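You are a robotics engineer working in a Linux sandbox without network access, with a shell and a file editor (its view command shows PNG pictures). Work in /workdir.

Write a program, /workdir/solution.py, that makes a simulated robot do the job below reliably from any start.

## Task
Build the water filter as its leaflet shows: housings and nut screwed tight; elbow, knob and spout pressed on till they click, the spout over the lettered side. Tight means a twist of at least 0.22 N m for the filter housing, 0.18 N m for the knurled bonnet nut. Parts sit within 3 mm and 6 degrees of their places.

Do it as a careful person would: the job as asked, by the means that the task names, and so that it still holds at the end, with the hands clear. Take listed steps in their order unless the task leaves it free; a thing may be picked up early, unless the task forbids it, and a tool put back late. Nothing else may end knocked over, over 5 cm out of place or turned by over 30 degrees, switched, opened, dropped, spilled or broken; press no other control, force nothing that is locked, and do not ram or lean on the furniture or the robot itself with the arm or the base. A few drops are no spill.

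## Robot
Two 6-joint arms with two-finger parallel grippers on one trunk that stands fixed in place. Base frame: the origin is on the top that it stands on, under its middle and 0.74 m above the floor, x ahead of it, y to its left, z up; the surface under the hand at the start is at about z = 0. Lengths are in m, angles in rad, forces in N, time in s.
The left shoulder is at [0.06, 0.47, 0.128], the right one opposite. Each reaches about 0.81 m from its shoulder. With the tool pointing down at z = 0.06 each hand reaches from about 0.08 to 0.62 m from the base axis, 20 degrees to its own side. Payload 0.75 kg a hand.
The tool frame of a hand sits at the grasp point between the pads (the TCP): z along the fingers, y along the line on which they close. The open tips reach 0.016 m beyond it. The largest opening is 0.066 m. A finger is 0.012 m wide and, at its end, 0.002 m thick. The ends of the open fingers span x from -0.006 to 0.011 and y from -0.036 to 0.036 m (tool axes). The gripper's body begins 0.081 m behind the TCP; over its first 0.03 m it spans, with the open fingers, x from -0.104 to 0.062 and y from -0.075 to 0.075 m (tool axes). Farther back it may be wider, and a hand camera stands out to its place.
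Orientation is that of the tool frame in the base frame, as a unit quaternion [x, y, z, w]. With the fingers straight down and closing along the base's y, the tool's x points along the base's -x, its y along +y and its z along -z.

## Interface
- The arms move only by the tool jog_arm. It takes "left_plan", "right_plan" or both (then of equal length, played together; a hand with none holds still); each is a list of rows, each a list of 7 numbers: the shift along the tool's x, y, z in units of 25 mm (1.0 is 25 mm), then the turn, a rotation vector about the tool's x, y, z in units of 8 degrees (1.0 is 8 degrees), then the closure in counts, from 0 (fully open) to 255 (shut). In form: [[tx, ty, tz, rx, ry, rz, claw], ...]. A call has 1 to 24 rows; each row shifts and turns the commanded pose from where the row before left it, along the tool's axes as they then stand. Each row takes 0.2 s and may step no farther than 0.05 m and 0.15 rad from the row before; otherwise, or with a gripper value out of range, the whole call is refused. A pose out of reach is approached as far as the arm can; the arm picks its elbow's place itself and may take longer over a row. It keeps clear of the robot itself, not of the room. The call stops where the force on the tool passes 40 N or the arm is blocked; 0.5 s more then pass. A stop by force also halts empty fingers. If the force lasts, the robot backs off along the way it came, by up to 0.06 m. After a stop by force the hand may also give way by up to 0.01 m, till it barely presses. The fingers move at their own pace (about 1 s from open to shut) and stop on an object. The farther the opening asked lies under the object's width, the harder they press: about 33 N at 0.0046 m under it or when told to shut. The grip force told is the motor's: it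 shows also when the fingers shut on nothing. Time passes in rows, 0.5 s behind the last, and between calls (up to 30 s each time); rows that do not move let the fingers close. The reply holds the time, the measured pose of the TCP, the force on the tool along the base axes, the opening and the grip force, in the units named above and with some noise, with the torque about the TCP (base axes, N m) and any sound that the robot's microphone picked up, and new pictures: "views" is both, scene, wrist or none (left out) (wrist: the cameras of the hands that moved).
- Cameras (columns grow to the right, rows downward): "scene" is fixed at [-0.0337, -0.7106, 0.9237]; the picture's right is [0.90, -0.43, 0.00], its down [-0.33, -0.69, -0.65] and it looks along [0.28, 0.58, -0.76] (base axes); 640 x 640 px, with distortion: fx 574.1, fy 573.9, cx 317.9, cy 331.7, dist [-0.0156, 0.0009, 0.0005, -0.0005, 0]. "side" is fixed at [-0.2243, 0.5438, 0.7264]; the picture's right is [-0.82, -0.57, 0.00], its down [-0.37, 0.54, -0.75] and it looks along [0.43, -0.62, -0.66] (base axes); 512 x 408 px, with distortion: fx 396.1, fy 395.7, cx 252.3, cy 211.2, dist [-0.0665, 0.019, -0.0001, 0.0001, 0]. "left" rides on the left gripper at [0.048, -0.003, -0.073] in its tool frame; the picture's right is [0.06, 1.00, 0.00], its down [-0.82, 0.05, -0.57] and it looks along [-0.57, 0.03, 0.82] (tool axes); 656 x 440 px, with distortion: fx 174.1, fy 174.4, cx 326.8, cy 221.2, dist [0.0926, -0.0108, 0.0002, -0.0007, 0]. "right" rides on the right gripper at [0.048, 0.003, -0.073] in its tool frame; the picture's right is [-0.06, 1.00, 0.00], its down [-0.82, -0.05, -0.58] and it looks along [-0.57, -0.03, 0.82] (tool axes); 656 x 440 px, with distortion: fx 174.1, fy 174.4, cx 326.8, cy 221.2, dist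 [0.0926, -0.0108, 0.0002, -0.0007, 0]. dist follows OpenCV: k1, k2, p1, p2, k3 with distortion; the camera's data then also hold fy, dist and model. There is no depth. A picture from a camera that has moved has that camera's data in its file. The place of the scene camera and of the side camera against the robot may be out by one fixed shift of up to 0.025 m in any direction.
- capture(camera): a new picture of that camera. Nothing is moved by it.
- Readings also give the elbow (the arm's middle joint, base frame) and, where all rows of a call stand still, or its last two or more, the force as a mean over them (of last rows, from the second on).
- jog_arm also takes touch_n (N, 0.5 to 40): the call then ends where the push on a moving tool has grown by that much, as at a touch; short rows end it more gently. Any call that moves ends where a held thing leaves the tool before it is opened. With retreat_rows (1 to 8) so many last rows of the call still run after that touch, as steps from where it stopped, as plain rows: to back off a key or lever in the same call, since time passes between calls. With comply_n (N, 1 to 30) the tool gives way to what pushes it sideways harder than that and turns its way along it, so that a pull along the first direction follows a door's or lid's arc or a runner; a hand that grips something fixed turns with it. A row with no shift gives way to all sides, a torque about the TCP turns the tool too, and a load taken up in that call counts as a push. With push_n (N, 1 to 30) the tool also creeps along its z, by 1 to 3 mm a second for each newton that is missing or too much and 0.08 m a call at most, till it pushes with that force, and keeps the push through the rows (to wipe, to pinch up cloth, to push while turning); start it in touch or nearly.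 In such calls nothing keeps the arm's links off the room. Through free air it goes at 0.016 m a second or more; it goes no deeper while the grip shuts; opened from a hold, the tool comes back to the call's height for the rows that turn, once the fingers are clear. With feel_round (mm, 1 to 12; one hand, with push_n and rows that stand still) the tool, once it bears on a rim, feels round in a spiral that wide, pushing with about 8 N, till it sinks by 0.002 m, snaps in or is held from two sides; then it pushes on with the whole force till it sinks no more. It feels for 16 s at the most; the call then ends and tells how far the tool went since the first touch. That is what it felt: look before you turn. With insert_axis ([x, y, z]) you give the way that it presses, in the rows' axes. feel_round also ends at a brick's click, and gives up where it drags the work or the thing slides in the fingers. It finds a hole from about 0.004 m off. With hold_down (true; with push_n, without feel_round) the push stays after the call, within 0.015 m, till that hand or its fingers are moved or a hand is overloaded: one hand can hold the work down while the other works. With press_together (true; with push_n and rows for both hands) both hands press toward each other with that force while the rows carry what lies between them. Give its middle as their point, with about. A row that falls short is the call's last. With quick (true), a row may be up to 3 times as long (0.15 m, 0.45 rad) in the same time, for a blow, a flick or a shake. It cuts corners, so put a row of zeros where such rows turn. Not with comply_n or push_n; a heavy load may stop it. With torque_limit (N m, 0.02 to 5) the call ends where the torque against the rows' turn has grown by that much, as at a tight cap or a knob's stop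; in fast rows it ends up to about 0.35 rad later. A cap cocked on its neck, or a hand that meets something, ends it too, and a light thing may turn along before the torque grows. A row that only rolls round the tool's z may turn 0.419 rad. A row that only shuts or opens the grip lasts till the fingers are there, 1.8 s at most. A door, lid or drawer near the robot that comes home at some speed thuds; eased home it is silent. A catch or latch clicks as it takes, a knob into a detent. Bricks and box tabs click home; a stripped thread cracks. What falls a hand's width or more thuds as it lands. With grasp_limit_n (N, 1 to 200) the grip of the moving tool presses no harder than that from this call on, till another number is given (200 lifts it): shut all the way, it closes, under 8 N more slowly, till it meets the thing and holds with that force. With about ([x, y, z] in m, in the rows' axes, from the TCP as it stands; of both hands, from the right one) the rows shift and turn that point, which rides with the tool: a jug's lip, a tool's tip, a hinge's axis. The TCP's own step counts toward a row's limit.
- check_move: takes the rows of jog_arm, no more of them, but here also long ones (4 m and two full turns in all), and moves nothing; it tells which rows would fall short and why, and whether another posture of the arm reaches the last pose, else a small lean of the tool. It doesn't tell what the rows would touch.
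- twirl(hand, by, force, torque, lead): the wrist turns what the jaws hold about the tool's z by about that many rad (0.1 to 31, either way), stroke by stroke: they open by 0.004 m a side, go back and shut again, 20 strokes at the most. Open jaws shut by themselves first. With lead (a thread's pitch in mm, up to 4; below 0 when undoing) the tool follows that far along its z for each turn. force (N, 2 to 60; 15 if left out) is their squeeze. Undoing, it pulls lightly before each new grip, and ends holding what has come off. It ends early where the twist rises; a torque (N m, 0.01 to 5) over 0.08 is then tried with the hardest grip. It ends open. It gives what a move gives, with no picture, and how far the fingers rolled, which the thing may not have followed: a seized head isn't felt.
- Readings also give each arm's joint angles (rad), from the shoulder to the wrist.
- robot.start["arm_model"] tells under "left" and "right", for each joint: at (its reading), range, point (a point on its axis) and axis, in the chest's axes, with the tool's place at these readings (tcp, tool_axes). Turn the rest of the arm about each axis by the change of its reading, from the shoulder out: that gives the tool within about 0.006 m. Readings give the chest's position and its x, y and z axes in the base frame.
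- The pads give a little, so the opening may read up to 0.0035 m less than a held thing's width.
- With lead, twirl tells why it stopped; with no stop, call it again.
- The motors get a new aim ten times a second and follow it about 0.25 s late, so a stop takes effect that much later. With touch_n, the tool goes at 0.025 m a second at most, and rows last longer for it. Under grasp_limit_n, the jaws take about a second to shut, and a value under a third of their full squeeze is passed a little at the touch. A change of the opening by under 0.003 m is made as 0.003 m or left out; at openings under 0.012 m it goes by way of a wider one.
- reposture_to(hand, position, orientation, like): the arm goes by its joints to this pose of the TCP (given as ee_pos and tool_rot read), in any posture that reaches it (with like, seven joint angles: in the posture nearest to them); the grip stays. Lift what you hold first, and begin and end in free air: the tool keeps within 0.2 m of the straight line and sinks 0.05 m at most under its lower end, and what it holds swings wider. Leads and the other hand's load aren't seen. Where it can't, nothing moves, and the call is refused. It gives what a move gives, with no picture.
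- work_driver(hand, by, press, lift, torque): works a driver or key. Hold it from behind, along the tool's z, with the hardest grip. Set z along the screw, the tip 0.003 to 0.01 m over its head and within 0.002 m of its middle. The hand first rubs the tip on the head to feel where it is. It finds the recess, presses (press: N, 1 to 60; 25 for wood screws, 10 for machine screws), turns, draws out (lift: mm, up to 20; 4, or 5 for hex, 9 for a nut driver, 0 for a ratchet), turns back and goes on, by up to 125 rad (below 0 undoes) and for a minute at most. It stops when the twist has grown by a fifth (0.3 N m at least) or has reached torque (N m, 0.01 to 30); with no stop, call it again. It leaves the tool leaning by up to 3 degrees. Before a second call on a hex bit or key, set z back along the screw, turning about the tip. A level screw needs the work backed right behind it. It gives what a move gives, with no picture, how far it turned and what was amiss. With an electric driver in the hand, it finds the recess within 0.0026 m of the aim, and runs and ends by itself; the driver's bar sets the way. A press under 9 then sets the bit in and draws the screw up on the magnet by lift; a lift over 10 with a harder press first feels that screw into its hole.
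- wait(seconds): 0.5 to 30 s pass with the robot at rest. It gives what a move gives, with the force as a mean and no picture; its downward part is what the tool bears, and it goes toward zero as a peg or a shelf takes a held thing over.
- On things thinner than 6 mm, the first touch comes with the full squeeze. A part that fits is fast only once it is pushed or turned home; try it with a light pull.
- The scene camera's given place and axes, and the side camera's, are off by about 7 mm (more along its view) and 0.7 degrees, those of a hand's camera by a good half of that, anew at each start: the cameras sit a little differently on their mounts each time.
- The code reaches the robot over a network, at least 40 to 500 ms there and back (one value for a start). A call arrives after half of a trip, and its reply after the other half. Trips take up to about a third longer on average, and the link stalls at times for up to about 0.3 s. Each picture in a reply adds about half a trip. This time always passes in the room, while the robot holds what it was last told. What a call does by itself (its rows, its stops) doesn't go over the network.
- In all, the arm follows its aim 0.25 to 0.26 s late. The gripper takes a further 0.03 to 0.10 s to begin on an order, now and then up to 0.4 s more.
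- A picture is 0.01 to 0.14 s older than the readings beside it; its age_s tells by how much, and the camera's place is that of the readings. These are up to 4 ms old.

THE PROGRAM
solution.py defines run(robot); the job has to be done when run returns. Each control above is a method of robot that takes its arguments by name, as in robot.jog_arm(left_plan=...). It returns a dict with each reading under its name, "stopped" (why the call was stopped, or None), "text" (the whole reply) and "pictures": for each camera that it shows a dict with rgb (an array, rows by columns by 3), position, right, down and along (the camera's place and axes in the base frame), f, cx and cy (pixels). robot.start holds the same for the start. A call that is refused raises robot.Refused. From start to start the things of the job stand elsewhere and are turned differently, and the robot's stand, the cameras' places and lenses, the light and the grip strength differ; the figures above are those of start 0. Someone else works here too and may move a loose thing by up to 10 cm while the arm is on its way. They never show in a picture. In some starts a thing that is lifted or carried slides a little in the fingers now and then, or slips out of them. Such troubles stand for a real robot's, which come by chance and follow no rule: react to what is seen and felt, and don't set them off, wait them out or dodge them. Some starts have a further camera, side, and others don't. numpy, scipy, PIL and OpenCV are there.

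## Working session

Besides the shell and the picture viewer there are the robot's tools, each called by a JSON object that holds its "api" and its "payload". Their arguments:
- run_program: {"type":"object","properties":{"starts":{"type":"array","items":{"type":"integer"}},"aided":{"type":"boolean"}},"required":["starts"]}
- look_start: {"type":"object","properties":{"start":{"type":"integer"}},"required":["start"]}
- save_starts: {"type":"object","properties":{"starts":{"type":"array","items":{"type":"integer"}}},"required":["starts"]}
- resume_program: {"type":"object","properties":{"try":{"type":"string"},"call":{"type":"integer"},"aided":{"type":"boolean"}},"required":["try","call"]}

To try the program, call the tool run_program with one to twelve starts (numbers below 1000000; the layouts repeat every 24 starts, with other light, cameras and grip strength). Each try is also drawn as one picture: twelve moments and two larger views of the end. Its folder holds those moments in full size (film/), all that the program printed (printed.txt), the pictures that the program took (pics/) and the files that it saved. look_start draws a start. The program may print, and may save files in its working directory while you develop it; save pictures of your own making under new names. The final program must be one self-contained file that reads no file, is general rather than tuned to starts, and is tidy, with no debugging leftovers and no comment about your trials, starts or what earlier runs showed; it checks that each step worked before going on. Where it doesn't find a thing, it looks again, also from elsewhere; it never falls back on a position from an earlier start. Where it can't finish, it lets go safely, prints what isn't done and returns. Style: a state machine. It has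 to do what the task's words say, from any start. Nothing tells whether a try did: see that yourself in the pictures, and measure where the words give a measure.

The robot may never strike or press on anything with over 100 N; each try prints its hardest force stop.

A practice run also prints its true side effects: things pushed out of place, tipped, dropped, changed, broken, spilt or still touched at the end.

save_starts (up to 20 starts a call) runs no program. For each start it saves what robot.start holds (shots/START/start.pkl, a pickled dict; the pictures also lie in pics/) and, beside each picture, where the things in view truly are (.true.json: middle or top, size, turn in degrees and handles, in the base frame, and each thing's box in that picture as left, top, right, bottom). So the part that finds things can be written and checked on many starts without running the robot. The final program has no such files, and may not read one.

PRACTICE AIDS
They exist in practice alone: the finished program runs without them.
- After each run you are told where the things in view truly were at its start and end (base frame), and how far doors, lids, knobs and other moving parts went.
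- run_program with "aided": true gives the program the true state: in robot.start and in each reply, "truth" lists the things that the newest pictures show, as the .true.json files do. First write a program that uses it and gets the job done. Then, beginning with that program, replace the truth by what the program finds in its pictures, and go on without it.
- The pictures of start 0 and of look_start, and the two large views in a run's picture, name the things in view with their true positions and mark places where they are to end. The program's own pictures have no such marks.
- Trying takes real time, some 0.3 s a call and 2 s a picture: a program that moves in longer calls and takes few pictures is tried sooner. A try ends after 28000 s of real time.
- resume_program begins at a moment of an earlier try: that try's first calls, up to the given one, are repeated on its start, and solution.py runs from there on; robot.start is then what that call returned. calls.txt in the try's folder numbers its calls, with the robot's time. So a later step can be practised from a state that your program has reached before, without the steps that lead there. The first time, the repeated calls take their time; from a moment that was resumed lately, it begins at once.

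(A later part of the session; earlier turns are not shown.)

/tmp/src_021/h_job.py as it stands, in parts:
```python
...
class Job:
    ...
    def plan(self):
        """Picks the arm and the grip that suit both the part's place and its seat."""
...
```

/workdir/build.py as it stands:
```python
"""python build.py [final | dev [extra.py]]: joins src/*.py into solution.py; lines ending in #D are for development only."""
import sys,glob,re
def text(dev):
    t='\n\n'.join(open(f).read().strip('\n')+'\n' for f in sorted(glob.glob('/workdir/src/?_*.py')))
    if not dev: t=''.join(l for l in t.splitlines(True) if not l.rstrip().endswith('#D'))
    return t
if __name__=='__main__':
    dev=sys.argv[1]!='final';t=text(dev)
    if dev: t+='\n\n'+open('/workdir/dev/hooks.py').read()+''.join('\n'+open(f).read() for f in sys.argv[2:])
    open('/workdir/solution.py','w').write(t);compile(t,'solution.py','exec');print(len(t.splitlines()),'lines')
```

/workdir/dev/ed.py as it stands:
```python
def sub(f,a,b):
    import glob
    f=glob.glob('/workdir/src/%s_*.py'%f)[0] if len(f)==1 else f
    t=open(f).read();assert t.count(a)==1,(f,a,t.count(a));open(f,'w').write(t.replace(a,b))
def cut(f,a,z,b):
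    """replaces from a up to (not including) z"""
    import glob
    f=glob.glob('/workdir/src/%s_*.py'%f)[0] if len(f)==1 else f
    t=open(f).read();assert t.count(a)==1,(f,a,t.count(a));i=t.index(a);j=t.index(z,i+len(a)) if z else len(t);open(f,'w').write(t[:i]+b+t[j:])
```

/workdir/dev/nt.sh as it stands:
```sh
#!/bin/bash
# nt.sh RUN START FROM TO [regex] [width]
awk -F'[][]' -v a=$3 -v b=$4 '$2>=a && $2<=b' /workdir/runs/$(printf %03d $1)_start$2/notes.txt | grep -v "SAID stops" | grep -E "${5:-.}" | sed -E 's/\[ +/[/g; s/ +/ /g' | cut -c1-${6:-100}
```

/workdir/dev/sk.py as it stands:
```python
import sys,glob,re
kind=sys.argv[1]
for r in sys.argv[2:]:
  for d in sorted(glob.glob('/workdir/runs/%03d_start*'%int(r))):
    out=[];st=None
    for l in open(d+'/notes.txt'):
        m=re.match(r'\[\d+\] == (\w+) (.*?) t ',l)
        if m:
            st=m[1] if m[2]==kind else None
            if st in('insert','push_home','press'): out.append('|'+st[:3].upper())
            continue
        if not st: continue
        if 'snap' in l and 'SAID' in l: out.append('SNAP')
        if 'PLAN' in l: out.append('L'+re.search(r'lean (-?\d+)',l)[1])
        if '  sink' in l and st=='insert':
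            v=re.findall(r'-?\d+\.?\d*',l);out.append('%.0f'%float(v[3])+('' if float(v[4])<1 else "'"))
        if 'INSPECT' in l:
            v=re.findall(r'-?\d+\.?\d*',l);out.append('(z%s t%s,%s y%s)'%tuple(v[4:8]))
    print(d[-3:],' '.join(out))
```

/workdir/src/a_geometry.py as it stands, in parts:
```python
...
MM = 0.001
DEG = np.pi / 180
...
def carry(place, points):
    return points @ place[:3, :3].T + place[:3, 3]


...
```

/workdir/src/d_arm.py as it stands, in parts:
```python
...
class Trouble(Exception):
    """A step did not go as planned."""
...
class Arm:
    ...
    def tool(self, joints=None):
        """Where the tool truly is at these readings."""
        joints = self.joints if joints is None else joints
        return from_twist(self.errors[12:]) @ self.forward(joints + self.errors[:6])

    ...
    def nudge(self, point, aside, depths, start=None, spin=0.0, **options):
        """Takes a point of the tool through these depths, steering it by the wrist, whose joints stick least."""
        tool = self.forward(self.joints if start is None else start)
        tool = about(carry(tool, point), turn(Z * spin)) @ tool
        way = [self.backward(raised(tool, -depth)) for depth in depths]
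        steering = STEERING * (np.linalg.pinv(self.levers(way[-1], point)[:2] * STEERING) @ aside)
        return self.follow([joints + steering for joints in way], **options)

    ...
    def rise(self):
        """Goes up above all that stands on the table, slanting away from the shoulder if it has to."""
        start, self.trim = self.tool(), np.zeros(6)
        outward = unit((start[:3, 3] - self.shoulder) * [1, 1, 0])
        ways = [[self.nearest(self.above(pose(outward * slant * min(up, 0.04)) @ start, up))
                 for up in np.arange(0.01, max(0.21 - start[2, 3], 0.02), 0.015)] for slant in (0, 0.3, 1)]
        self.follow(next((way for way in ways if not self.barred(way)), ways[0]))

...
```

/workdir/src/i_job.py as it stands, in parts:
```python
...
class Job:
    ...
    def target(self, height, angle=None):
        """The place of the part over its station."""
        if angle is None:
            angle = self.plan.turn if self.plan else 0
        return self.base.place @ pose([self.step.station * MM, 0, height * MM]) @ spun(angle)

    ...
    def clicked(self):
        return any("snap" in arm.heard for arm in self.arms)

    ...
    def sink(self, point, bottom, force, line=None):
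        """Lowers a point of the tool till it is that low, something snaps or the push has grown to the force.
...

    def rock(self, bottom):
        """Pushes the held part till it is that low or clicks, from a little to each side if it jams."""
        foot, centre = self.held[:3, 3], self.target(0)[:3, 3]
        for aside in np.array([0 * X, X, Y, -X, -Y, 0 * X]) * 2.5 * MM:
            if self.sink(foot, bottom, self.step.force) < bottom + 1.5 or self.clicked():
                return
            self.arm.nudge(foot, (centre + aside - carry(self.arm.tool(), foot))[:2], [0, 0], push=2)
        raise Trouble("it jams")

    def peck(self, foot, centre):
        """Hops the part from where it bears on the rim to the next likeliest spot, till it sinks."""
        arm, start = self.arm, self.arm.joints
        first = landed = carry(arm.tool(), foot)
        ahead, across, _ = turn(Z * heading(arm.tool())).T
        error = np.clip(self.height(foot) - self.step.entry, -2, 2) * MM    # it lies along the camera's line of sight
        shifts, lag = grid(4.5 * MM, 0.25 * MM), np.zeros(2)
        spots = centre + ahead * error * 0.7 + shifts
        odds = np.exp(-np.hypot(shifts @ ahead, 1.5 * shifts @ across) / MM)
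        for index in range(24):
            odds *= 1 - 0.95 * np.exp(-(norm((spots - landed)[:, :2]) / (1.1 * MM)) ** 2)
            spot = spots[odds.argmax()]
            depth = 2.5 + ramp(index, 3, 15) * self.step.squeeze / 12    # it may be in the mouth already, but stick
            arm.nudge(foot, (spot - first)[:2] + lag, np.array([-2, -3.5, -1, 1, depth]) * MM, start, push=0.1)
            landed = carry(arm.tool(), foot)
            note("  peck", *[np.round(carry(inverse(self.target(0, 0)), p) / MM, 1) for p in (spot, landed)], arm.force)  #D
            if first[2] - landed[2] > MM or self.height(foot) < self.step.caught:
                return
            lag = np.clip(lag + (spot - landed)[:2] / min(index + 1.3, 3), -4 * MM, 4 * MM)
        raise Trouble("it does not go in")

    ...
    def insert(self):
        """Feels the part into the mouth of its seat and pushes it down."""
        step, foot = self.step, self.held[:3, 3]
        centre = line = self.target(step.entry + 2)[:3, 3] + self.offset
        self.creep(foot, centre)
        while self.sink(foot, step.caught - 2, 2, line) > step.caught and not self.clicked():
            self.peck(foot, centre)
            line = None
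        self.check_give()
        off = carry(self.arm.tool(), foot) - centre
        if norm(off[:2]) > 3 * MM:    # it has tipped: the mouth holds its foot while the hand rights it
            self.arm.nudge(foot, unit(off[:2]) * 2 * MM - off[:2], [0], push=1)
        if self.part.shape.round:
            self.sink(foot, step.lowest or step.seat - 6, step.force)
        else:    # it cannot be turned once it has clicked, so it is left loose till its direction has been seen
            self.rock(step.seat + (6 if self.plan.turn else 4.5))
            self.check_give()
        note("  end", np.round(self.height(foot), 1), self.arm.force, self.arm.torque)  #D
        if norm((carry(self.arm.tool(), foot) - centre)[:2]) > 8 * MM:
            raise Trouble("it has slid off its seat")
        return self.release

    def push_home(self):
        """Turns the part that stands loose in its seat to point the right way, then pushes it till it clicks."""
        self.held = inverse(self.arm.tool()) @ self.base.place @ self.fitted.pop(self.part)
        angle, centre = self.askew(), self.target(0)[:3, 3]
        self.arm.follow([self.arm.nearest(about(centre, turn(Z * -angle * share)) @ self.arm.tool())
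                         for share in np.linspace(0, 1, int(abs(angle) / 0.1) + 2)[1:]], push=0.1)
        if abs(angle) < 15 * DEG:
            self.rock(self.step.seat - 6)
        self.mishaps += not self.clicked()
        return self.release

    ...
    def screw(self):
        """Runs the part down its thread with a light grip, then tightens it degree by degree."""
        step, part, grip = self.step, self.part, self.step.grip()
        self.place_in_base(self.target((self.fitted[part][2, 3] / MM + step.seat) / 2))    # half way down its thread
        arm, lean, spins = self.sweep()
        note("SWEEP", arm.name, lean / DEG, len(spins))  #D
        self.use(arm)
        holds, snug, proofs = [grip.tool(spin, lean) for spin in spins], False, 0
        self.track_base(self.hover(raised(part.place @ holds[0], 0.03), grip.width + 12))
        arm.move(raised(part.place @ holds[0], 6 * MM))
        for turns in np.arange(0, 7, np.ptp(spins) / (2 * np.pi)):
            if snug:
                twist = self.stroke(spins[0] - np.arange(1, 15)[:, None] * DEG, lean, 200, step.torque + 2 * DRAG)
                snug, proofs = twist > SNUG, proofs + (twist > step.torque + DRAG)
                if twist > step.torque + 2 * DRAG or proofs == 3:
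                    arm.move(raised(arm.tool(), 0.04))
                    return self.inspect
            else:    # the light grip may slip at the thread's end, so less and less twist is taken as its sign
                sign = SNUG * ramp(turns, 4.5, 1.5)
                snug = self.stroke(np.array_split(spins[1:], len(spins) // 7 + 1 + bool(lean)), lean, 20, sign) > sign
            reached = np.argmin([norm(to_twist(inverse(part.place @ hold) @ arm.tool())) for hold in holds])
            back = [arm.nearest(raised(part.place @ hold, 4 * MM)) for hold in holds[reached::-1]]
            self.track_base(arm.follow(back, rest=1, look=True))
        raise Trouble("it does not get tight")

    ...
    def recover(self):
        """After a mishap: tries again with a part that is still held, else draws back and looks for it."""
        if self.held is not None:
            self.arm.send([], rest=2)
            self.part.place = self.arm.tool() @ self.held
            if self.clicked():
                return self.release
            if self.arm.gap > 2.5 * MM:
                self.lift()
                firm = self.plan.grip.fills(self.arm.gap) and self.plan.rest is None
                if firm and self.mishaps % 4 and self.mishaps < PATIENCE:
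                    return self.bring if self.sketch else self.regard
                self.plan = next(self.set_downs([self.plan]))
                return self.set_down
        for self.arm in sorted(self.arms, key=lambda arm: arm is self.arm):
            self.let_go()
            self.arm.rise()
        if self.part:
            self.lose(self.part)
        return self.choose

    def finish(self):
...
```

```bash
cd /workdir && dev/nt.sh 53 145 386 420 . 110; dev/nt.sh 53 139 376 388 . 110; dev/nt.sh 53 138 130 160 . 110
```

```text
[386] base moved [-0.2 -0.3 -0.1 5.5 0. -0.8] [0.638]
[386] == fasten gasket t 845.0 real 1524 cpu 261 MB 313
[386] == press gasket t 845.0 real 1524 cpu 261 MB 313
[386] PRESS right 2.8 0
[387] travel 23 margin 4 ends [16. 58.]
[389] travel 18 margin 2 ends [58. 20.]
[390] base moved [-0.2 0.3 0.1 -3.4 -0.6 -1.8] [0.571]
[391] creep [0.4 0.2 -6.3]
[392] creep [-1.1 0.2 -0.7]
[392] sink [-0.2 1.2 50.1] 0.1 [-0.1 1.2 4.9] [-0.29 0.06 -0.04]
[393] sink [-0.6 1.3 47.4] 0.1 [0.9 -0.6 6.4] [-0.37 0.12 -0.06]
[394] sink [-0.4 1.4 45.5] 0.1 [-0.9 -2.6 7.3] [-0.4 -0.12 -0.03]
[395] sink [-0.6 1.4 44.8] 0.1 [-0.7 -1.4 10.9] [-0.59 -0.1 -0.06]
[396] sink [-0.4 1.6 44.4] 0.1 [-0.6 -0.1 12. ] [-0.61 -0.1 -0.06]
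[397] sink [-0.3 1.6 44.3] 4.1 [-0.6 -0.9 10.5] [-0.36 0.02 -0.04]
[398] sink [-0.1 1.6 44.2] 8.1 [2. 7.6 15.2] [-0.5 0.3 -0.11]
[399] sink [-0.1 1.6 44.1] 12.1 [-0.4 -0.5 15.5] [0.18 0.28 -0.1 ]
[400] sink [0.1 1.6 44. ] 16.1 [1.2 4.9 25.4] [-0.59 0.36 -0.1 ]
[401] sink [0.2 1.5 43.8] 20.1 [0. 0.2 26.7] [-0.43 0.43 -0.14]
[402] sink [2.4 1.3 36.3] 24.1 [0.9 5.9 23.5] [-0.1 0.6 0.01]
[403] pressed 31.3 [-0.1 -0.6 2. ]
[404] == inspect gasket t 874.9 real 1564 cpu 262 MB 313
[405] base moved [-0. -0.1 0.1 -3.2 0.6 0.8] [0.594]
[405] INSPECT gasket 0.54 [-0.4 0.6 -1.2 -1.2 0.6 0.4] at seat 0.56
[405] == choose gasket t 876.2 real 1566 cpu 262 MB 313
[405] == choose_grip sediment cartridge t 876.2 real 1566 cpu 262 MB 313
[406] travel 18 margin 10 ends [24. 58.]
[409] PLAN sediment cartridge left -0.8 leeway 16.0 tips 72 lean 0 yaws -75 -17 rest False
[409] == approach sediment cartridge t None real 1576 cpu 264 MB 313
[410] travel 13 margin 10 ends [58. 33.]
[411] part moved [0. -0.2 -0. 1.2 0. 0. ] [0.633]
[413] creep [-1.6 -0.8 -9.2]
[414] creep [-0.1 -0.7 -3.3]
[415] creep [0.5 0.9 -0.6]
[416] part moved [0.1 0.2 -0.1 0.8 0.4 0. ] [0.634]
[416] creep [0.7 1.1 -0.6]
[416] == grasp sediment cartridge t 894.6 real 1588 cpu 265 MB 313
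[417] gap 0.0331
[417] pinch [2.7 0.7 13.5] gap 0.0331
[418] == bring sediment cartridge t 898.8 real 1593 cpu 265 MB 313
[419] travel 16 margin 2 ends [18. 20.]
[420] hold [-0.3 0.1 0.3 0.1 -0.5 0.1] [0.67 0.67] gap 0.0331
[420] base moved [0.7 -0.3 -0.1 4.6 1.2 3.9] [0.579]
[376] creep [-0.3 -0.7 1.1]
[376] sink [-0.7 0.3 143.1] 0.1 [-0.5 1.6 2.6] [0.05 -0.04 -0.01]
[377] sink [1.1 0.9 142.3] 0.1 [2.2 -7.8 12.9] [0.43 0.05 -0.01]
[378] sink [1. 0.1 142.2] 0.1 [0.9 -4.6 13.3] [0.4 0.08 -0.02]
[379] sink [0.4 0.1 142.1] 4.1 [1.4 -9.6 10.7] [0.4 0.11 -0.06]
[380] sink [0.1 -0. 142. ] 8.1 [1.2 -4.1 10.8] [0.11 -0.04 0.01]
[381] sink [0. -0. 142.] 12.1 [2.2 -5.4 15.3] [0.24 -0.11 -0.03]
[382] sink [-0.1 0.1 141.8] 16.1 [1.7 -8.1 20.2] [0.43 0.05 0.01]
[383] sink [-0.3 -0. 141.8] 20.1 [1.1 -9.2 23.4] [0.43 0. 0.02]
[384] sink [-0.2 -0. 141.8] 24.1 [2.1 -10.4 29.4] [0.5 -0.15 -0.03]
[385] sink [-0.3 0.1 141.8] 28.1 [0. -1.8 27.2] [-0.21 -0.18 0.01]
[386] pressed 119.5 [-0.4 -0.1 1.2]
[387] == inspect stopper t 618.6 real 1372 cpu 185 MB 295
[388] base moved [1.3 -0.2 -0.1 2.2 0.4 -2. ] [0.712]
[388] INSPECT stopper 0.49 [1. -0.2 2.5 0.4 1. -0.2] at seat 0.43
[388] == choose stopper t 620.2 real 1375 cpu 186 MB 295
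[388] == choose_grip stopper t 620.2 real 1375 cpu 186 MB 295
[130] hold [0. 0. -0. 0.1 0.1 0. ] [0.5 0.49] gap 0.0166
[130] base moved [-0.5 -0.5 0.5 1.3 2.1 -2.4] [0.492]
[132] hold [-0.3 -0. 0.3 0.1 -0. 0.1] [0.46 0.46] gap 0.0166
[132] base moved [0. -0. -0.4 1.2 1.3 1. ] [0.461]
[132] == insert elbow t 246.5 real 651 cpu 100 MB 295
[132] creep [-1.2 -0.7 -6. ]
[133] creep [-0.7 -0.1 0.7]
[133] sink [-0.1 0.7 55.3] 0.1 [1.2 3.1 4.6] [-0.3 -0.1 0.02]
[134] sink [-0.3 0.6 53.5] 0.1 [-1.1 -2.5 4.1] [0.15 -0.17 0. ]
[135] sink [-0.3 0.6 53.5] 0.1 [0.3 -2.1 8.4] [-0.37 -0.03 0.04]
[136] peck [0.1 -0.3 56. ] [-0.8 0.2 54.2] [0.2 -1.6 7.7]
[137] peck [0.6 -0.3 56. ] [0.4 -0.2 52.3] [1.2 2.6 5.9]
[137] sink [0.4 -0.2 52.3] 0.1 [1.2 2.6 5.9] [-0.31 0.17 -0.01]
[138] sink [0.5 0.3 51.6] 0.1 [-2.3 -12.1 4.6] [0.03 0.06 -0.03]
[139] sink [0.5 0.3 51.6] 0.1 [-2.2 -8.9 6.2] [-0.3 0.09 0.04]
[140] peck [-1.4 -0. 56. ] [-3.8 0.4 54.1] [-0.6 -1. 7.2]
[141] peck [-1.4 -0. 56. ] [-1. 0.2 51.3] [0.6 8. 5.8]
[142] peck [-1.9 0. 56. ] [-0.9 -0. 51.3] [-1. -1.4 6.1]
[143] peck [-2.2 -0.2 56. ] [-0.8 0.4 51.2] [0. 1.5 7.2]
[144] peck [-2.4 -0.2 56. ] [-3.9 0. 53.9] [2. 8.5 12.3]
[145] peck [-2.2 -0.2 56. ] [-0.9 -0.2 51. ] [0.8 3.2 5.9]
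[146] peck [-2.4 -0.2 56. ] [-2.1 0.8 52.9] [-0.5 -5.4 8. ]
[147] peck [-2.4 -0.7 56. ] [-1.8 0.3 51.3] [-0.7 -6.4 5.3]
[148] peck [-2.4 -1. 56. ] [-1.6 0.1 51.1] [-0.5 -6.9 5.1]
[149] peck [-2.4 -1.2 56. ] [-3.7 -2.6 53.9] [1.9 8. 11.9]
[150] peck [-2.4 -1.2 56. ] [-2. -2.5 53.5] [-0.7 -7.5 6.2]
[151] peck [-2.7 -1. 56. ] [-1.9 -0.1 50.9] [0.6 0.2 5.1]
[152] peck [0.3 -1.3 56. ] [-1.3 -0.6 51.8] [1.9 11.3 10.9]
[153] peck [0.6 -1.1 56. ] [0.9 -0.7 52.7] [1.6 3.5 10.1]
[154] peck [-2.9 -0.9 56. ] [-3.5 -0.1 49.8] [0.2 3.5 4.2]
[154] sink [-3.5 -0.1 49.8] 0.1 [0.2 3.5 4.2] [-0.31 -0.03 -0.01]
[155] sink [-3.4 0.1 48. ] 0.1 [-0.9 -5. 2.2] [-0.19 -0.04 -0.01]
[156] sink [-3.5 0.1 47.6] 0.1 [-0.5 -3.4 2.6] [-0.22 -0.04 0.03]
[157] hold [0.7 -0.1 -1.4 -0.3 12.2 0.3] [0.14 0.33] gap 0.0166
[157] SLID
[157] TROUBLE it has given way in the fingers
[157] == recover elbow t 281.4 real 709 cpu 101 MB 295
[159] == bring elbow t 283.8 real 714 cpu 101 MB 295
```

```bash
cd /workdir/dev && cat > _e.py <<'EOF'
from ed import *
cut('i','    def rock(self, bottom):','    def peck(','''    def rock(self, bottom, first):
        """Pushes the held part till it is that low or clicks; if it jams, from each side and harder than at first."""
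        foot, centre = self.held[:3, 3], self.target(0)[:3, 3]
        asides = np.array([0 * X, X, Y, -X, -Y, 0 * X]) * 2.5 * MM
        for aside, force in zip(asides, np.linspace(first, self.step.force, len(asides))):
            if self.sink(foot, bottom, force) < bottom + 2.5 or self.clicked():
                return
            self.arm.nudge(foot, (centre + aside - carry(self.arm.tool(), foot))[:2], [0, 0], push=2)
        raise Trouble("it jams")

''')
sub('i','self.rock(step.seat + (6 if self.plan.turn else 4.5))','self.rock(step.seat + (5 if self.plan.turn else 4.5), 8)')
sub('i','self.rock(self.step.seat - 6)','self.rock(self.step.seat - 7, self.step.force)')
sub('i','''            self.arm.rise()
        if self.part:
''','''            self.arm.rise()
        if self.part in self.fitted and self.clicked():
            return self.inspect
        if self.part:
''')
sub('i','np.arange(1, 15)[:, None] * DEG','np.arange(1, 31)[:, None] * DEG')
EOF
python _e.py; cat res.py; grep -n "twist >" ../src/i_job.py
```

```text
"""python dev/res.py RUN START CALL [state] -> dev/_resume.py"""
import sys,glob,pickle,zlib,base64
d=glob.glob(f'/workdir/runs/{int(sys.argv[1]):03d}_start{sys.argv[2]}')[0];n=int(sys.argv[3]);c=pickle.load(open(d+'/snaps.pkl','rb'))['check'][n]
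if len(sys.argv)>4:c['state']=sys.argv[4]
open('/workdir/dev/_resume.py','w').write('RESUME=%r\n'%base64.b64encode(zlib.compress(pickle.dumps((n,c)))));print(d,c['state'])
783:                snug, proofs = twist > SNUG, proofs + (twist > step.torque + DRAG)
784:                if twist > step.torque + 2 * DRAG or proofs == 3:
```

```bash
cd /workdir && grep "== screw" runs/053_start139/notes.txt runs/053_start138/notes.txt; python dev/res.py 53 145 1266 && python build.py dev dev/_resume.py
```

```text
runs/053_start139/notes.txt:[471] == screw housing t 724.0 real 1546 cpu 193 MB 295
runs/053_start139/notes.txt:[547] == screw housing t 856.5 real 1808 cpu 201 MB 295
runs/053_start139/notes.txt:[694] == screw bonnet nut t 1059.9 real 2241 cpu 218 MB 295
runs/053_start138/notes.txt:[507] == screw housing t 763.4 real 1566 cpu 173 MB 295
runs/053_start138/notes.txt:[602] == screw housing t 914.4 real 1857 cpu 182 MB 295
runs/053_start138/notes.txt:[743] == screw bonnet nut t 1117.5 real 2281 cpu 197 MB 295
/workdir/runs/053_start145 bring
2428 lines
```

{"api": "resume_program", "payload": {"try": "053_start145", "call": 1266}}

```text
start 145: the program ran to its end; ended at 2908 s after 68 calls; force stops 2, the hardest at 50 N; side effects: none; picture: runs/054_start145/film.png
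truly, at the start (base frame, m): filter base middle [0.191, -0.062, 0.028], turned -106.0 degrees; green check valve middle [0.067, 0.09, 0.006], turned -59.0 degrees; red gasket middle [0.161, 0.307, 0.014], turned -90.0 degrees; pleated sediment cartridge middle [0.194, 0.138, 0.043], turned -72.0 degrees; cartridge stopper middle [0.279, -0.402, 0.024], turned -84.0 degrees; red gasket middle [0.161, 0.215, 0.014], turned -90.0 degrees; carbon cartridge middle [0.267, 0.283, 0.043], turned -129.0 degrees; cartridge stopper middle [0.281, -0.452, 0.024], turned -84.0 degrees; brass valve core middle [0.066, -0.356, 0.023], turned -72.0 degrees; spout collar middle [0.147, -0.288, 0.008], turned -127.0 degrees; inlet elbow middle [0.277, -0.335, 0.029], turned -95.0 degrees; filter housing middle [0.351, 0.129, 0.065], turned -122.0 degrees; filter housing middle [0.361, 0.291, 0.065], turned -73.0 degrees; knurled bonnet nut middle [0.347, -0.237, 0.007], turned -84.0 degrees; blue tap knob middle [0.352, -0.409, 0.012], turned -101.0 degrees; gooseneck spout middle [0.254, -0.479, 0.072], turned -101.0 degrees
truly, at the end (base frame, m): filter base middle [0.191, -0.061, 0.028], turned -106.0 degrees; red gasket middle [0.212, 0.013, 0.032], turned -49.0 degrees; pleated sediment cartridge middle [0.212, 0.012, 0.087], turned -15.0 degrees; cartridge stopper middle [0.188, -0.069, 0.131], turned 61.0 degrees; red gasket middle [0.188, -0.071, 0.032], turned -3.0 degrees; carbon cartridge middle [0.188, -0.069, 0.087], turned -121.0 degrees; cartridge stopper middle [0.212, 0.012, 0.131], turned 35.0 degrees; brass valve core middle [0.17, -0.132, 0.053], turned 148.0 degrees; spout collar middle [0.154, -0.186, 0.038], turned 94.0 degrees; inlet elbow middle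 [0.231, 0.075, 0.061], turned -106.0 degrees; filter housing middle [0.212, 0.012, 0.1], turned -99.0 degrees; filter housing middle [0.188, -0.07, 0.1], turned 69.0 degrees; knurled bonnet nut middle [0.17, -0.132, 0.05], turned -46.0 degrees; blue tap knob middle [0.17, -0.132, 0.078], turned -28.0 degrees; gooseneck spout middle [0.134, -0.179, 0.096], turned -108.0 degrees; fittings rack middle [0.279, -0.416, 0.011], turned -88.0 degrees
The filter is built.
```

```bash
cd /workdir && python dev/sk.py spout 54; cat src/a_geometry.py src/e_calibration.py src/f_room.py | grep -v '#D$'
```

```text
145 |INS 48 47 46 45 44 43 42 42 42 41 39 39 39 39 38' 38' 38' (z1. t1.6,-0.9 y-9.7) L-20 |PUS SNAP (z0.3 t0.6,0.2 y-2.9)
"""Builds the water filter of the leaflet with two arms and their hand cameras.

The arms' readings are first calibrated against the filter base. Each part is then
found by matching its model to the pictures, picked, measured in the fingers, set
in, fastened and looked at again. The class Job at the end is the state machine.
Poses are 4 x 4 matrices in the base frame; lengths are metres unless marked MM.
"""
import copy
import re
from dataclasses import dataclass, replace
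from functools import lru_cache, partial
from itertools import product
from operator import attrgetter

import cv2
import numpy as np
from scipy.optimize import least_squares
from scipy.spatial.transform import Rotation

# ---------------------------------------------------------------- geometry

MM = 0.001
DEG = np.pi / 180
X, Y, Z = np.eye(3)


def turn(vector):
    """The rotation matrix of a rotation vector."""
    return cv2.Rodrigues(np.asarray(vector, float))[0]


def pose(at=(0, 0, 0), axes=np.eye(3)):
    result = np.eye(4)
    result[:3, :3], result[:3, 3] = axes, at
    return result


def spun(angle):
    return pose(axes=turn(Z * angle))


def inverse(place):
    return pose(-place[:3, 3] @ place[:3, :3], place[:3, :3].T)


def carry(place, points):
    return points @ place[:3, :3].T + place[:3, 3]


def raised(place, height):
    return pose(Z * height) @ place


def from_twist(twist):
    return pose(twist[:3], turn(twist[3:]))


def to_twist(place):
    return np.r_[place[:3, 3], Rotation.from_matrix(place[:3, :3]).as_rotvec()]


def norm(vectors):
    return np.linalg.norm(vectors, axis=-1)


def unit(vectors):
    return vectors / (norm(vectors)[..., None] + 1e-12)


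def wrap(angle):
    return (angle + np.pi) % (2 * np.pi) - np.pi


def heading(place):
    return np.arctan2(place[1, 0], place[0, 0])


def tilt(place):
    return np.arccos(np.clip(place[2, 2], -1, 1))


def swing(start, end):
    """The shortest rotation that takes one direction into another."""
    across = np.cross(start, end) + Y * 1e-9
    return turn(unit(across * 1e6) * np.arctan2(norm(across), start @ end))


def about(point, axes):
    """The motion that turns things about a point."""
    return pose(point, axes) @ pose(-point)


def pointing(yaw, lean=0.0):
    """Tool axes with the fingers down; a lean below 0 lowers the camera's side."""
    return turn(Z * yaw) @ turn(Y * (np.pi + lean))
# ------------------------------------------------------------- calibration


class Sighting:
    """Where one view has the base or its own fingers, in the camera's axes, and how surely."""

    def __init__(self, view, shape, place, slack):
        reaches = (20, 20, 16, 12) * (shape is not OPEN_FINGERS) + (9, 7, 5, 4, 3, 2, 2)
        place, information = fit([view], shape, place, slack, frame=place, reaches=reaches)
        values, vectors = np.linalg.eigh((information + information.T) / 2)
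        self.view, self.shape, self.sureness = view, shape, (vectors * np.sqrt(abs(values))).T
        self.seen = inverse(view.camera()) @ place
        in_sight = match(view, shape, place, np.zeros((1, 3)))[1, 0]
        self.score = likeness([view], shape, place)[0] * min(in_sight / (100 if shape is SHAPES["base"] else 1), 1)

    def misfit(self, base):
        place = self.view.tool() if self.shape is OPEN_FINGERS else base
        return self.sureness @ to_twist(inverse(self.view.camera() @ self.seen) @ place)


def best_sighting(view, shape, guesses, shifts, slack):
    """The likeliest sighting near the guessed places, as a list that is empty if none convinces."""
    tries = [Sighting(view, shape, place, slack) for _, place in slide([view], shape, guesses, shifts, blur=2.0)[:3]]
    best = max(tries, key=lambda sighting: sighting.score)
    return [best] if best.score > 0.33 else []


def sight_base(view, base, doubt):
    """Looks for the base near its expected place; a doubt of 2 suits an arm not yet calibrated."""
    steps = range(-doubt, doubt + 1)
    guesses = [raised(base, up * 0.011) @ spun(about * 4 * DEG) for up in steps for about in steps]
    return best_sighting(view, SHAPES["base"], guesses, grid(0.005 + 0.02 * doubt, 5 * MM), (30, 30, 20, 4, 4, 8))


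def spot_base(views):
    """The rough place of the base, from the views over the middle of the table."""
    views = sorted(views, key=lambda view: abs(view.tool()[1, 3]))[:6]
    shifts, found = grid(0.15, 12 * MM), []
    for angle in np.arange(0, 360, 7.5) * DEG:
        place = pose([0.2, 0, 0]) @ spun(angle)
        edges, length, colour, area = sum(match(view, SHAPES["base"], place, shifts, blur=5.0) for view in views)
        scores = edges / (length + 5) * colour ** 2 / (area + 1)
        found.append((scores.max(), pose(shifts[scores.argmax()]) @ place))
    return ranked(found)[0][1]


def sight_fingers(views):
    """The open fingers stand out in the median of a camera's pictures."""
    view = copy.copy(views[0])
    view.rgb, view.free = np.median([v.rgb for v in views], axis=0), np.ones_like(view.free)
    tool = view.tool()
    return best_sighting(view, OPEN_FINGERS, [tool @ pose(Z * z * MM) for z in range(-15, 16, 5)],
                         grid(10 * MM, MM, tool[:3, 0], tool[:3, 1]), (5, 5, 8, 1, 1, 1))


def adjust(arms, sightings, base):
    """Sets the arms' errors so that all sightings agree; gives the place of the base."""

    def placed(values):
        for arm, errors in zip(arms, values[3:].reshape(len(arms), -1)):
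            arm.errors = errors * ERROR_SPREAD
        return pose([values[0], values[1], 0]) @ spun(values[2])

    def misfits(values):
        place = placed(values)
        each = [sighting.misfit(place) for sighting in sightings]
        return np.concatenate([values[:3] - start[:3], values[3:]] + [e / (1 + e @ e / 16) ** 0.35 for e in each])

    start = np.concatenate([base[:2, 3], [heading(base)]] + [arm.errors / ERROR_SPREAD for arm in arms])
    return placed(least_squares(misfits, start, x_scale="jac", max_nfev=20, ftol=1e-4).x)


def balance_colours(arm, views, base):
    """Sets the camera's gains so that the white plate of the base shows no tint."""
    plate = SHAPES["base"].solids[0]
    colours = []
    for view in views:
        pixels = view.pixels(carry(inverse(view.camera()) @ base @ plate.place, plate.skin[:1]))
        colours += list(sample(view.rgb, pixels)[sample(view.free, pixels) > 0.99])
    white = np.median(unit(np.float32(colours)), axis=0)
    arm.balance = white.mean() / white
    View.colour_map.cache_clear()


def calibrate(arms, views):
    """Finds the errors of both arms from their views, in rounds that search ever closer."""
    fingers = [s for arm in arms for s in sight_fingers([view for view in views if view.arm is arm])]
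    adjust(arms, fingers, pose())
    for view in views:
        view.free = view.beside_fingers()
    base, best = spot_base(views), {}
    for doubt in (2, 1, 0):
        for view in views:
            if view not in best or doubt == 0:
                best.update({view: sighting for sighting in sight_base(view, base, doubt)})
        if doubt == 2:
            best = {s.view: s for arm in arms
                    for s in sorted((s for s in best.values() if s.view.arm is arm), key=lambda s: -s.score)[:4]}
        base = adjust(arms, fingers + list(best.values()), base)
        best = {view: sighting for view, sighting in best.items() if norm(sighting.misfit(base)) < 7}
    for arm in arms:
        if sum(view.arm is arm for view in best) < 4:
            raise Trouble("the base is not seen clearly enough")
        balance_colours(arm, [view for view in best if view.arm is arm], base)
    return adjust(arms, fingers + list(best.values()), base)
# ------------------------------------------------------------------- room

HAND_BOXES = ((-25, 25, 75, -105, -81), (-104, -50, 22, -140, -92), (-50, 30, 28, -190, -105),
              (25, 62, 17, -110, -66))    # rail, far camera, motor, near camera: x, half y and z in MM
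ROOMY = 0.025
TALLEST = 0.14
LOOKOUTS = np.array([    # x, y toward the arm's own side, the hand's turn and its lean
    (0.19, 0.06, 0, 0), (0.30, 0.17, 0, -18), (0.27, 0.22, 0, 12), (0.14, 0.25, 0, 10), (0.24, 0.34, 90, 10),
    (0.18, 0.15, 90, -25), (0.20, 0.22, 170, 0), (0.28, 0.04, 180, -25), (0.19, 0.05, 135, 15)])


def hand_points(gap):
    """Points all over the hand, in the tool's axes."""
    points = []
    for side in (-1, 1):
        corners = finger_corners(gap, side)
        for level in np.vstack([np.linspace(corners[:4], corners[4:8], 8), corners[None, 8:]]):
            points += [level, (level + level[[1, 3, 0, 2]]) / 2]
    for x0, x1, y, z0, z1 in HAND_BOXES:
        lines = [np.linspace(a, b, int((b - a) / 18) + 2) for a, b in ((x0, x1), (-y, y), (z0, z1))]
        points.append(np.stack(np.meshgrid(*lines), -1).reshape(-1, 3) * MM)
    return np.vstack(points)


def fits_hand(shape, hold, width):
    """Whether the hand, at this pose in the shape's axes, meets it only between pads that are so many MM apart."""
    points = carry(inverse(hold), shape.hull) / MM
    for x0, x1, y, z0, z1 in HAND_BOXES:
        if outside(np.maximum((x0, -y, z0) - points, points - (x1, y, z1))).min() < 5:
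            return False
    across, beyond, up = points[:, 0], abs(points[:, 1]) - width / 2, FINGERTIP / MM - points[:, 2]
    if any((up > 0) & (abs(across - 1) < 6 + 0.26 * up) & (beyond > 2.5) & (beyond < 9)):
        return False
    return shape.round or shape.distance(carry(hold, hand_points((width + 18) * MM))).min() > 3 * MM


def arm_points(arm, joints, on_tool):
    """The points that ride on the tool, then eight along the middle of the forearm."""
    elbow, wrist, _ = arm.links(joints)
    return np.vstack([carry(arm.tool(joints), on_tool), np.linspace(elbow, wrist, 8)])


class Room:
    """What is known to stand on the table, and ways for the arms that keep clear of it."""

    def __init__(self, arms, things):
        self.arms, self.things = arms, things
        self.tours = 0

    def around(self, *left_out):
        return [thing for thing in self.things if thing.place is not None and thing not in left_out]

    def clearance(self, arm, way, gap, left_out=(), load=None, floor=0, alone=False):
        """For each posture of the way, how far hand, load and forearm stay from everything."""
        on_tool = hand_points(gap)
        spare = 8 * MM * ramp(on_tool[:, 2], -0.03, FINGERTIP)    # fingertips are meant to come close
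        if load is not None:
            on_tool, spare = np.vstack([on_tool, load]), np.r_[spare, np.zeros(len(load))]
        points = np.vstack([arm_points(arm, joints, on_tool) for joints in way])
        free = np.minimum(points[:, 2] - floor, 0.1)
        for thing in self.around(*left_out):
            near = norm(points - thing.middle()) < thing.shape.radius + 0.07
            if near.any():
                free[near] = np.minimum(free[near], thing.distance(points[near]))
        for other in self.arms:
            if other is not arm and not alone:
                free = np.minimum(free, norm(points - carry(other.tool(), Z * -0.1)) - 0.14)
        return (free.reshape(len(way), -1) + np.r_[spare, [-0.04] * 8]).min(1)

    def effort(self, arm, tool, rise, gap, part, caution=3):
        """How awkward it is for the arm to come down to the tool pose at a part."""
        way = [arm.above(tool, height) for height in (0, rise / 2, rise)]
        if abs(tool[2, 1]) > 0.6 or tool[2, 2] > -0.2 or not all(arm.reaches(each) for each in way):
            return np.inf
        joints = [arm.joints_for(each) for each in way]
        free = self.clearance(arm, joints, gap, [part], alone=True) / MM
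        seen = unhidden(PINCH + np.outer((0, 0.01), X), tool, carry(tool, EYE), [
            thing for thing in self.around(part) if thing.middle()[2] > tool[2, 3]])
        roll = max(abs(each[3]) for each in joints)
        return (np.mean(np.maximum(20 - free, 0)) / 4 + max(7 - free.min(), 0) * caution + 10 * abs(tool[2, 1])
                + 4 * ramp(arm.overreach(tool), -0.06, 0) + 0.1 * abs(joints[0][5]) + 3 * sum(~seen)
                + 0.5 * roll + 12 * ramp(roll, 1.15, 1.45) ** 2
                + 45 * ramp(arm.crowding(joints[0]), -0.012, 0.008) ** 2)

    def free_spots(self, part, *near):
        """A few places on the table with room around them, not far from the given points."""
        spots = np.mgrid[0.12:0.39:0.02, -0.34:0.35:0.02, 0:1].reshape(3, -1).T
        space = np.min([thing.distance(spots + Z * height) - hand for thing in self.around(part)
                        for height, hand in ((0.01, 0), (0.12, 0.05))], axis=0)
        merit = np.minimum(space, 0.11) - 0.08 * sum(norm(spots - point) for point in near)
        for _ in range(7):
            best = np.where(space > 0.045, merit, merit - 1).argmax()
            merit[norm(spots - spots[best]) < 0.07] -= 0.5
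            yield spots[best]

    def routes(self, arm, goal):
        """Ways to a posture by their corners: the straight one, higher ones, then roundabout ones."""
        start, end = arm.tool(), arm.tool(goal)
        yield [goal]
        for lift, aside in product((0, -0.4), (0, 0.25, -0.25)):
            for extra in (0, 0.03, 0.06, 0.1, 0.15):
                level = max(start[2, 3], end[2, 3]) + extra
                up = arm.line(start, raised(start, level - start[2, 3]), 0.03)
                down = arm.line(end, raised(end, level - end[2, 3]), 0.03)[::-1]
                over = [up[-1] * (1 - u) + down[0] * u + [aside, lift, 0, 0, 0, 0] for u in (0.25, 0.75)]
                yield up + over + down + [goal]

    def travel(self, arm, tool, left_out=(), load=None, floor=0, **options):
        """Takes the arm to a tool pose by the first way that is clear."""
        gap = arm.gap if load is not None else max(arm.gap, OPENING * (1 - arm.claw / 255))
        goal = arm.nearest(tool)

        def spare(way, **rules):
            free = self.clearance(arm, [arm.joints] + way, gap, left_out, load, **rules)
            gone, ends = np.cumsum(norm(np.diff([arm.joints] + way, axis=0))) * 0.04, free[[0, -1]] - 2 * MM
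            wanted = np.minimum(ROOMY, np.minimum(ends[0] + gone, ends[1] + gone[-1] - gone))
            return (free[1:] - wanted).min() + min(free.min() - min(ends.min(), 10 * MM), 0) * 10

        best_margin, best = -np.inf, None
        for corners in self.routes(arm, goal):
            way = [q for a, b in zip([arm.joints] + corners, corners) if norm(b - a) > 1e-3 for q in arm.between(a, b)]
            way = way or [goal]
            margin = min(spare(way, alone=True), spare(way, floor=floor))
            if margin < max(best_margin + MM, -0.045):
                continue
            if arm.barred(way[::len(way) // 24 + 1]):
                margin = min(margin, 0) - 0.05
            if margin > best_margin:
                best_margin, best = margin, way
            if margin >= -3 * MM:
                break
        if best is None:
            raise Trouble("there is no clear way")
        return arm.follow(best, in_the_open=True, **options)

    def park(self, arm, floor=0):
        spot = pose([0.27, 0.42 * arm.side, 0.22], pointing(-90 * DEG * arm.side))
        if norm((arm.tool() - spot)[:3, 3]) > 0.04:
            self.travel(arm, spot, floor=floor)

    def make_way(self, arm, floor=0):
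        self.park(self.arms[arm is self.arms[0]], floor)

    def tour(self):
        """Views of the whole table, from other angles each time."""
        views, change = [], np.sin(self.tours * np.array([0.7, 2, 1.3, 4])) * (0.02, 0.03, 40, 5)
        self.tours += 1
        for arm in self.arms:
            self.make_way(arm, TALLEST)
            arm.set_opening(OPENING)
            for x, y, yaw, lean in LOOKOUTS + change:
                tool = pose([x, y * arm.side - 0.02, 0.2], pointing(-yaw * DEG * arm.side, lean * DEG))
                if arm.leeway(tool) > 5 * MM:
                    views.append(self.travel(arm, tool, floor=TALLEST, rest=3, look=True))
        return views

    def circle(self, point, distance, floor=0):
        """Views of a point from three sides, the second one from straight above."""
        arm, views = min(self.arms, key=lambda arm: abs(norm(point - arm.shoulder) - 0.33)), []
        self.make_way(arm, floor)
        arm.set_opening(OPENING)
        outward = np.arctan2(*(point - arm.shoulder)[1::-1])
        hinge = unit(np.cross(Z, [0.22, 0.2 * arm.side, 0] - point))    # tips the hand toward the open table
        for side, lean in ((-110, -20), (0, 15), (110, -20)):
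            for tip, lift, aside in product((0, 15, 30), (0, 0.02, 0.04, 0.07, 0.1, 0.14), (0, -25, 25, -50, 50)):
                axes = turn(hinge * tip * DEG) @ pointing(outward + (side + aside) * DEG, lean * DEG)
                tool = pose(point + Z * lift, axes) @ pose(-Z * distance)
                free = self.clearance(arm, [arm.nearest(tool)], OPENING, floor=floor)[0]
                if free > ROOMY and arm.leeway(tool) > 5 * MM:
                    views.append(self.travel(arm, tool, floor=floor, rest=2, look=True))
                    break
        return views
```

```bash
cd /workdir && grep -nE '#|"""' src/b_shapes.py src/c_vision.py | grep -v '#D$' | cut -d: -f3- | cut -c1-150; head -5 runs/053_start140/calls.txt | cut -c1-200
```

```text
# ------------------------------------------------------------------ shapes
# A solid gives its outline (points, tangents as long as the points lie apart,
# outward normals), tells what it hides from an eye and how far points are from it.
    """A body of revolution, by its (radius, height) corners in MM from the bottom up."""
        for points, tangents, normals in self.rims:    # seen edge on, rims fall on one another and count for less
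        """Its surface as quadrilaterals, in the axes of its shape."""
    """A plate with rounded corners: length, width, corner radius, bottom and top in MM."""
    """Edges that hide nothing, by points on them and the tangents there."""
    """The signed distance from a box, given how far points lie beyond its sides."""
    """Solids joined into one thing. Its z is its axis, its origin the middle of its foot."""
        self.peg = peg * MM    # how deep it stands in a hole of the rack
        self.tilts = tilts     # at which it comes to rest if it falls over, in degrees
        """The places in which it can come to rest on a flat top, its middle over the origin."""
        """Joins lines of the solids; gives points, tangents, normals and which of them the eye sees."""
        """Points of known colour that the eye sees, with their colours' names."""
        seen &= (colours != "") & ((colours != "steel") | (normals @ up > 0.75))    # elsewhere steel mirrors the table
    """The spout's tube: up from the sleeve, then over toward -y and down again."""
INLET, SEDIMENT, CARBON, TAP, OUTLET = -134, -76, 9, 74, 130    # MM along the base
STOPPER_TOP = Lathe([(0, 85), (12.6, 85), (12.6, 87.1), (6.2, 87.1), (6.1, 98), (0, 98)], "grey")    # on a cartridge
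    """Something on the table; its place is None while it is not known."""
    """Corners round one finger and its slide, in the tool's axes."""
# ------------------------------------------------------------------ vision
EDGE_NOISE = 0.5                                           # pixels
STILL = np.zeros((1, 3))                                   # no shift but nought
VIEW_NOISE = np.array([0.3 * MM] * 3 + [0.0015] * 3)       # what calibration leaves in a camera's pose
    """How much each pixel has the named colour, from 0 to 1."""
    """One picture of a hand camera, with the readings that place it."""
        self.heed = 1    # how much the edges count, pixel by pixel
        """The same view, in which edges outside the mask count for little."""
        """Where points given in the camera's axes lie in the picture."""
        """The convex outline in the picture of points given in the camera's axes."""
        """The direction of the edges as (cos, sin) of twice its angle, shorter where they are faint."""
        """How far along each normal the likeliest edge lies, and how strong it is."""
    """The outline as the view should show it: points, their pixels, normals and weights."""
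    """For each shift of the place: sums of edge match, its weight, colour match and its weight."""
    """How well the pictures show the shape at each shift of the place, from 0 to 1."""
    """What a view tells of a twist of the shape in the frame: information matrix and vector."""
    depth = (points.mean(0) - eye) * 0.2 / max(norm(pixels - pixels.mean(0)).mean(), 1)    # blur alters sizes
    """Moves the shape onto the pictures' edges; gives its place and the information on it.
    """
    """The shape's outline drawn onto the edges that this view shows, so that the thing can be known again."""
    """Draws the shape into a square of the picture: how it covers each pixel, times powers of its normal there."""
    """How ill the outline and shading of a shape of one colour explain the blot that the view shows at a point."""
    """The best shift of each of the places, as (likeness, place), best first."""
1 0.2 s check_move
2 3.7 s jog_arm
3 3.8 s check_move
4 4.0 s check_move
5 6.5 s jog_arm
```

```bash
cd /workdir/dev && cat > _e.py <<'EOF'
from ed import *
sub('i','''or proofs == 3:
''','''or proofs == 3:
                    print(f"The {step.kind} is tight: the twist read {twist:.2f} N m.")
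''')
EOF
python _e.py && cd .. && cp -r src bak/src_055 && python build.py final && python dev/unused.py && awk 'length>120' solution.py; grep -nE "note\(|snap\(|checkpoint|resumed|traceback|open\(|truth|pickle" solution.py; cp solution.py bak/final_055.py
```

```text
2302 lines
unused ['__init__', '_']
outline 197 {'eye'}
outline 216 {'eye'}
hides 219 {'eye'}
undefined {'trouble'}
```

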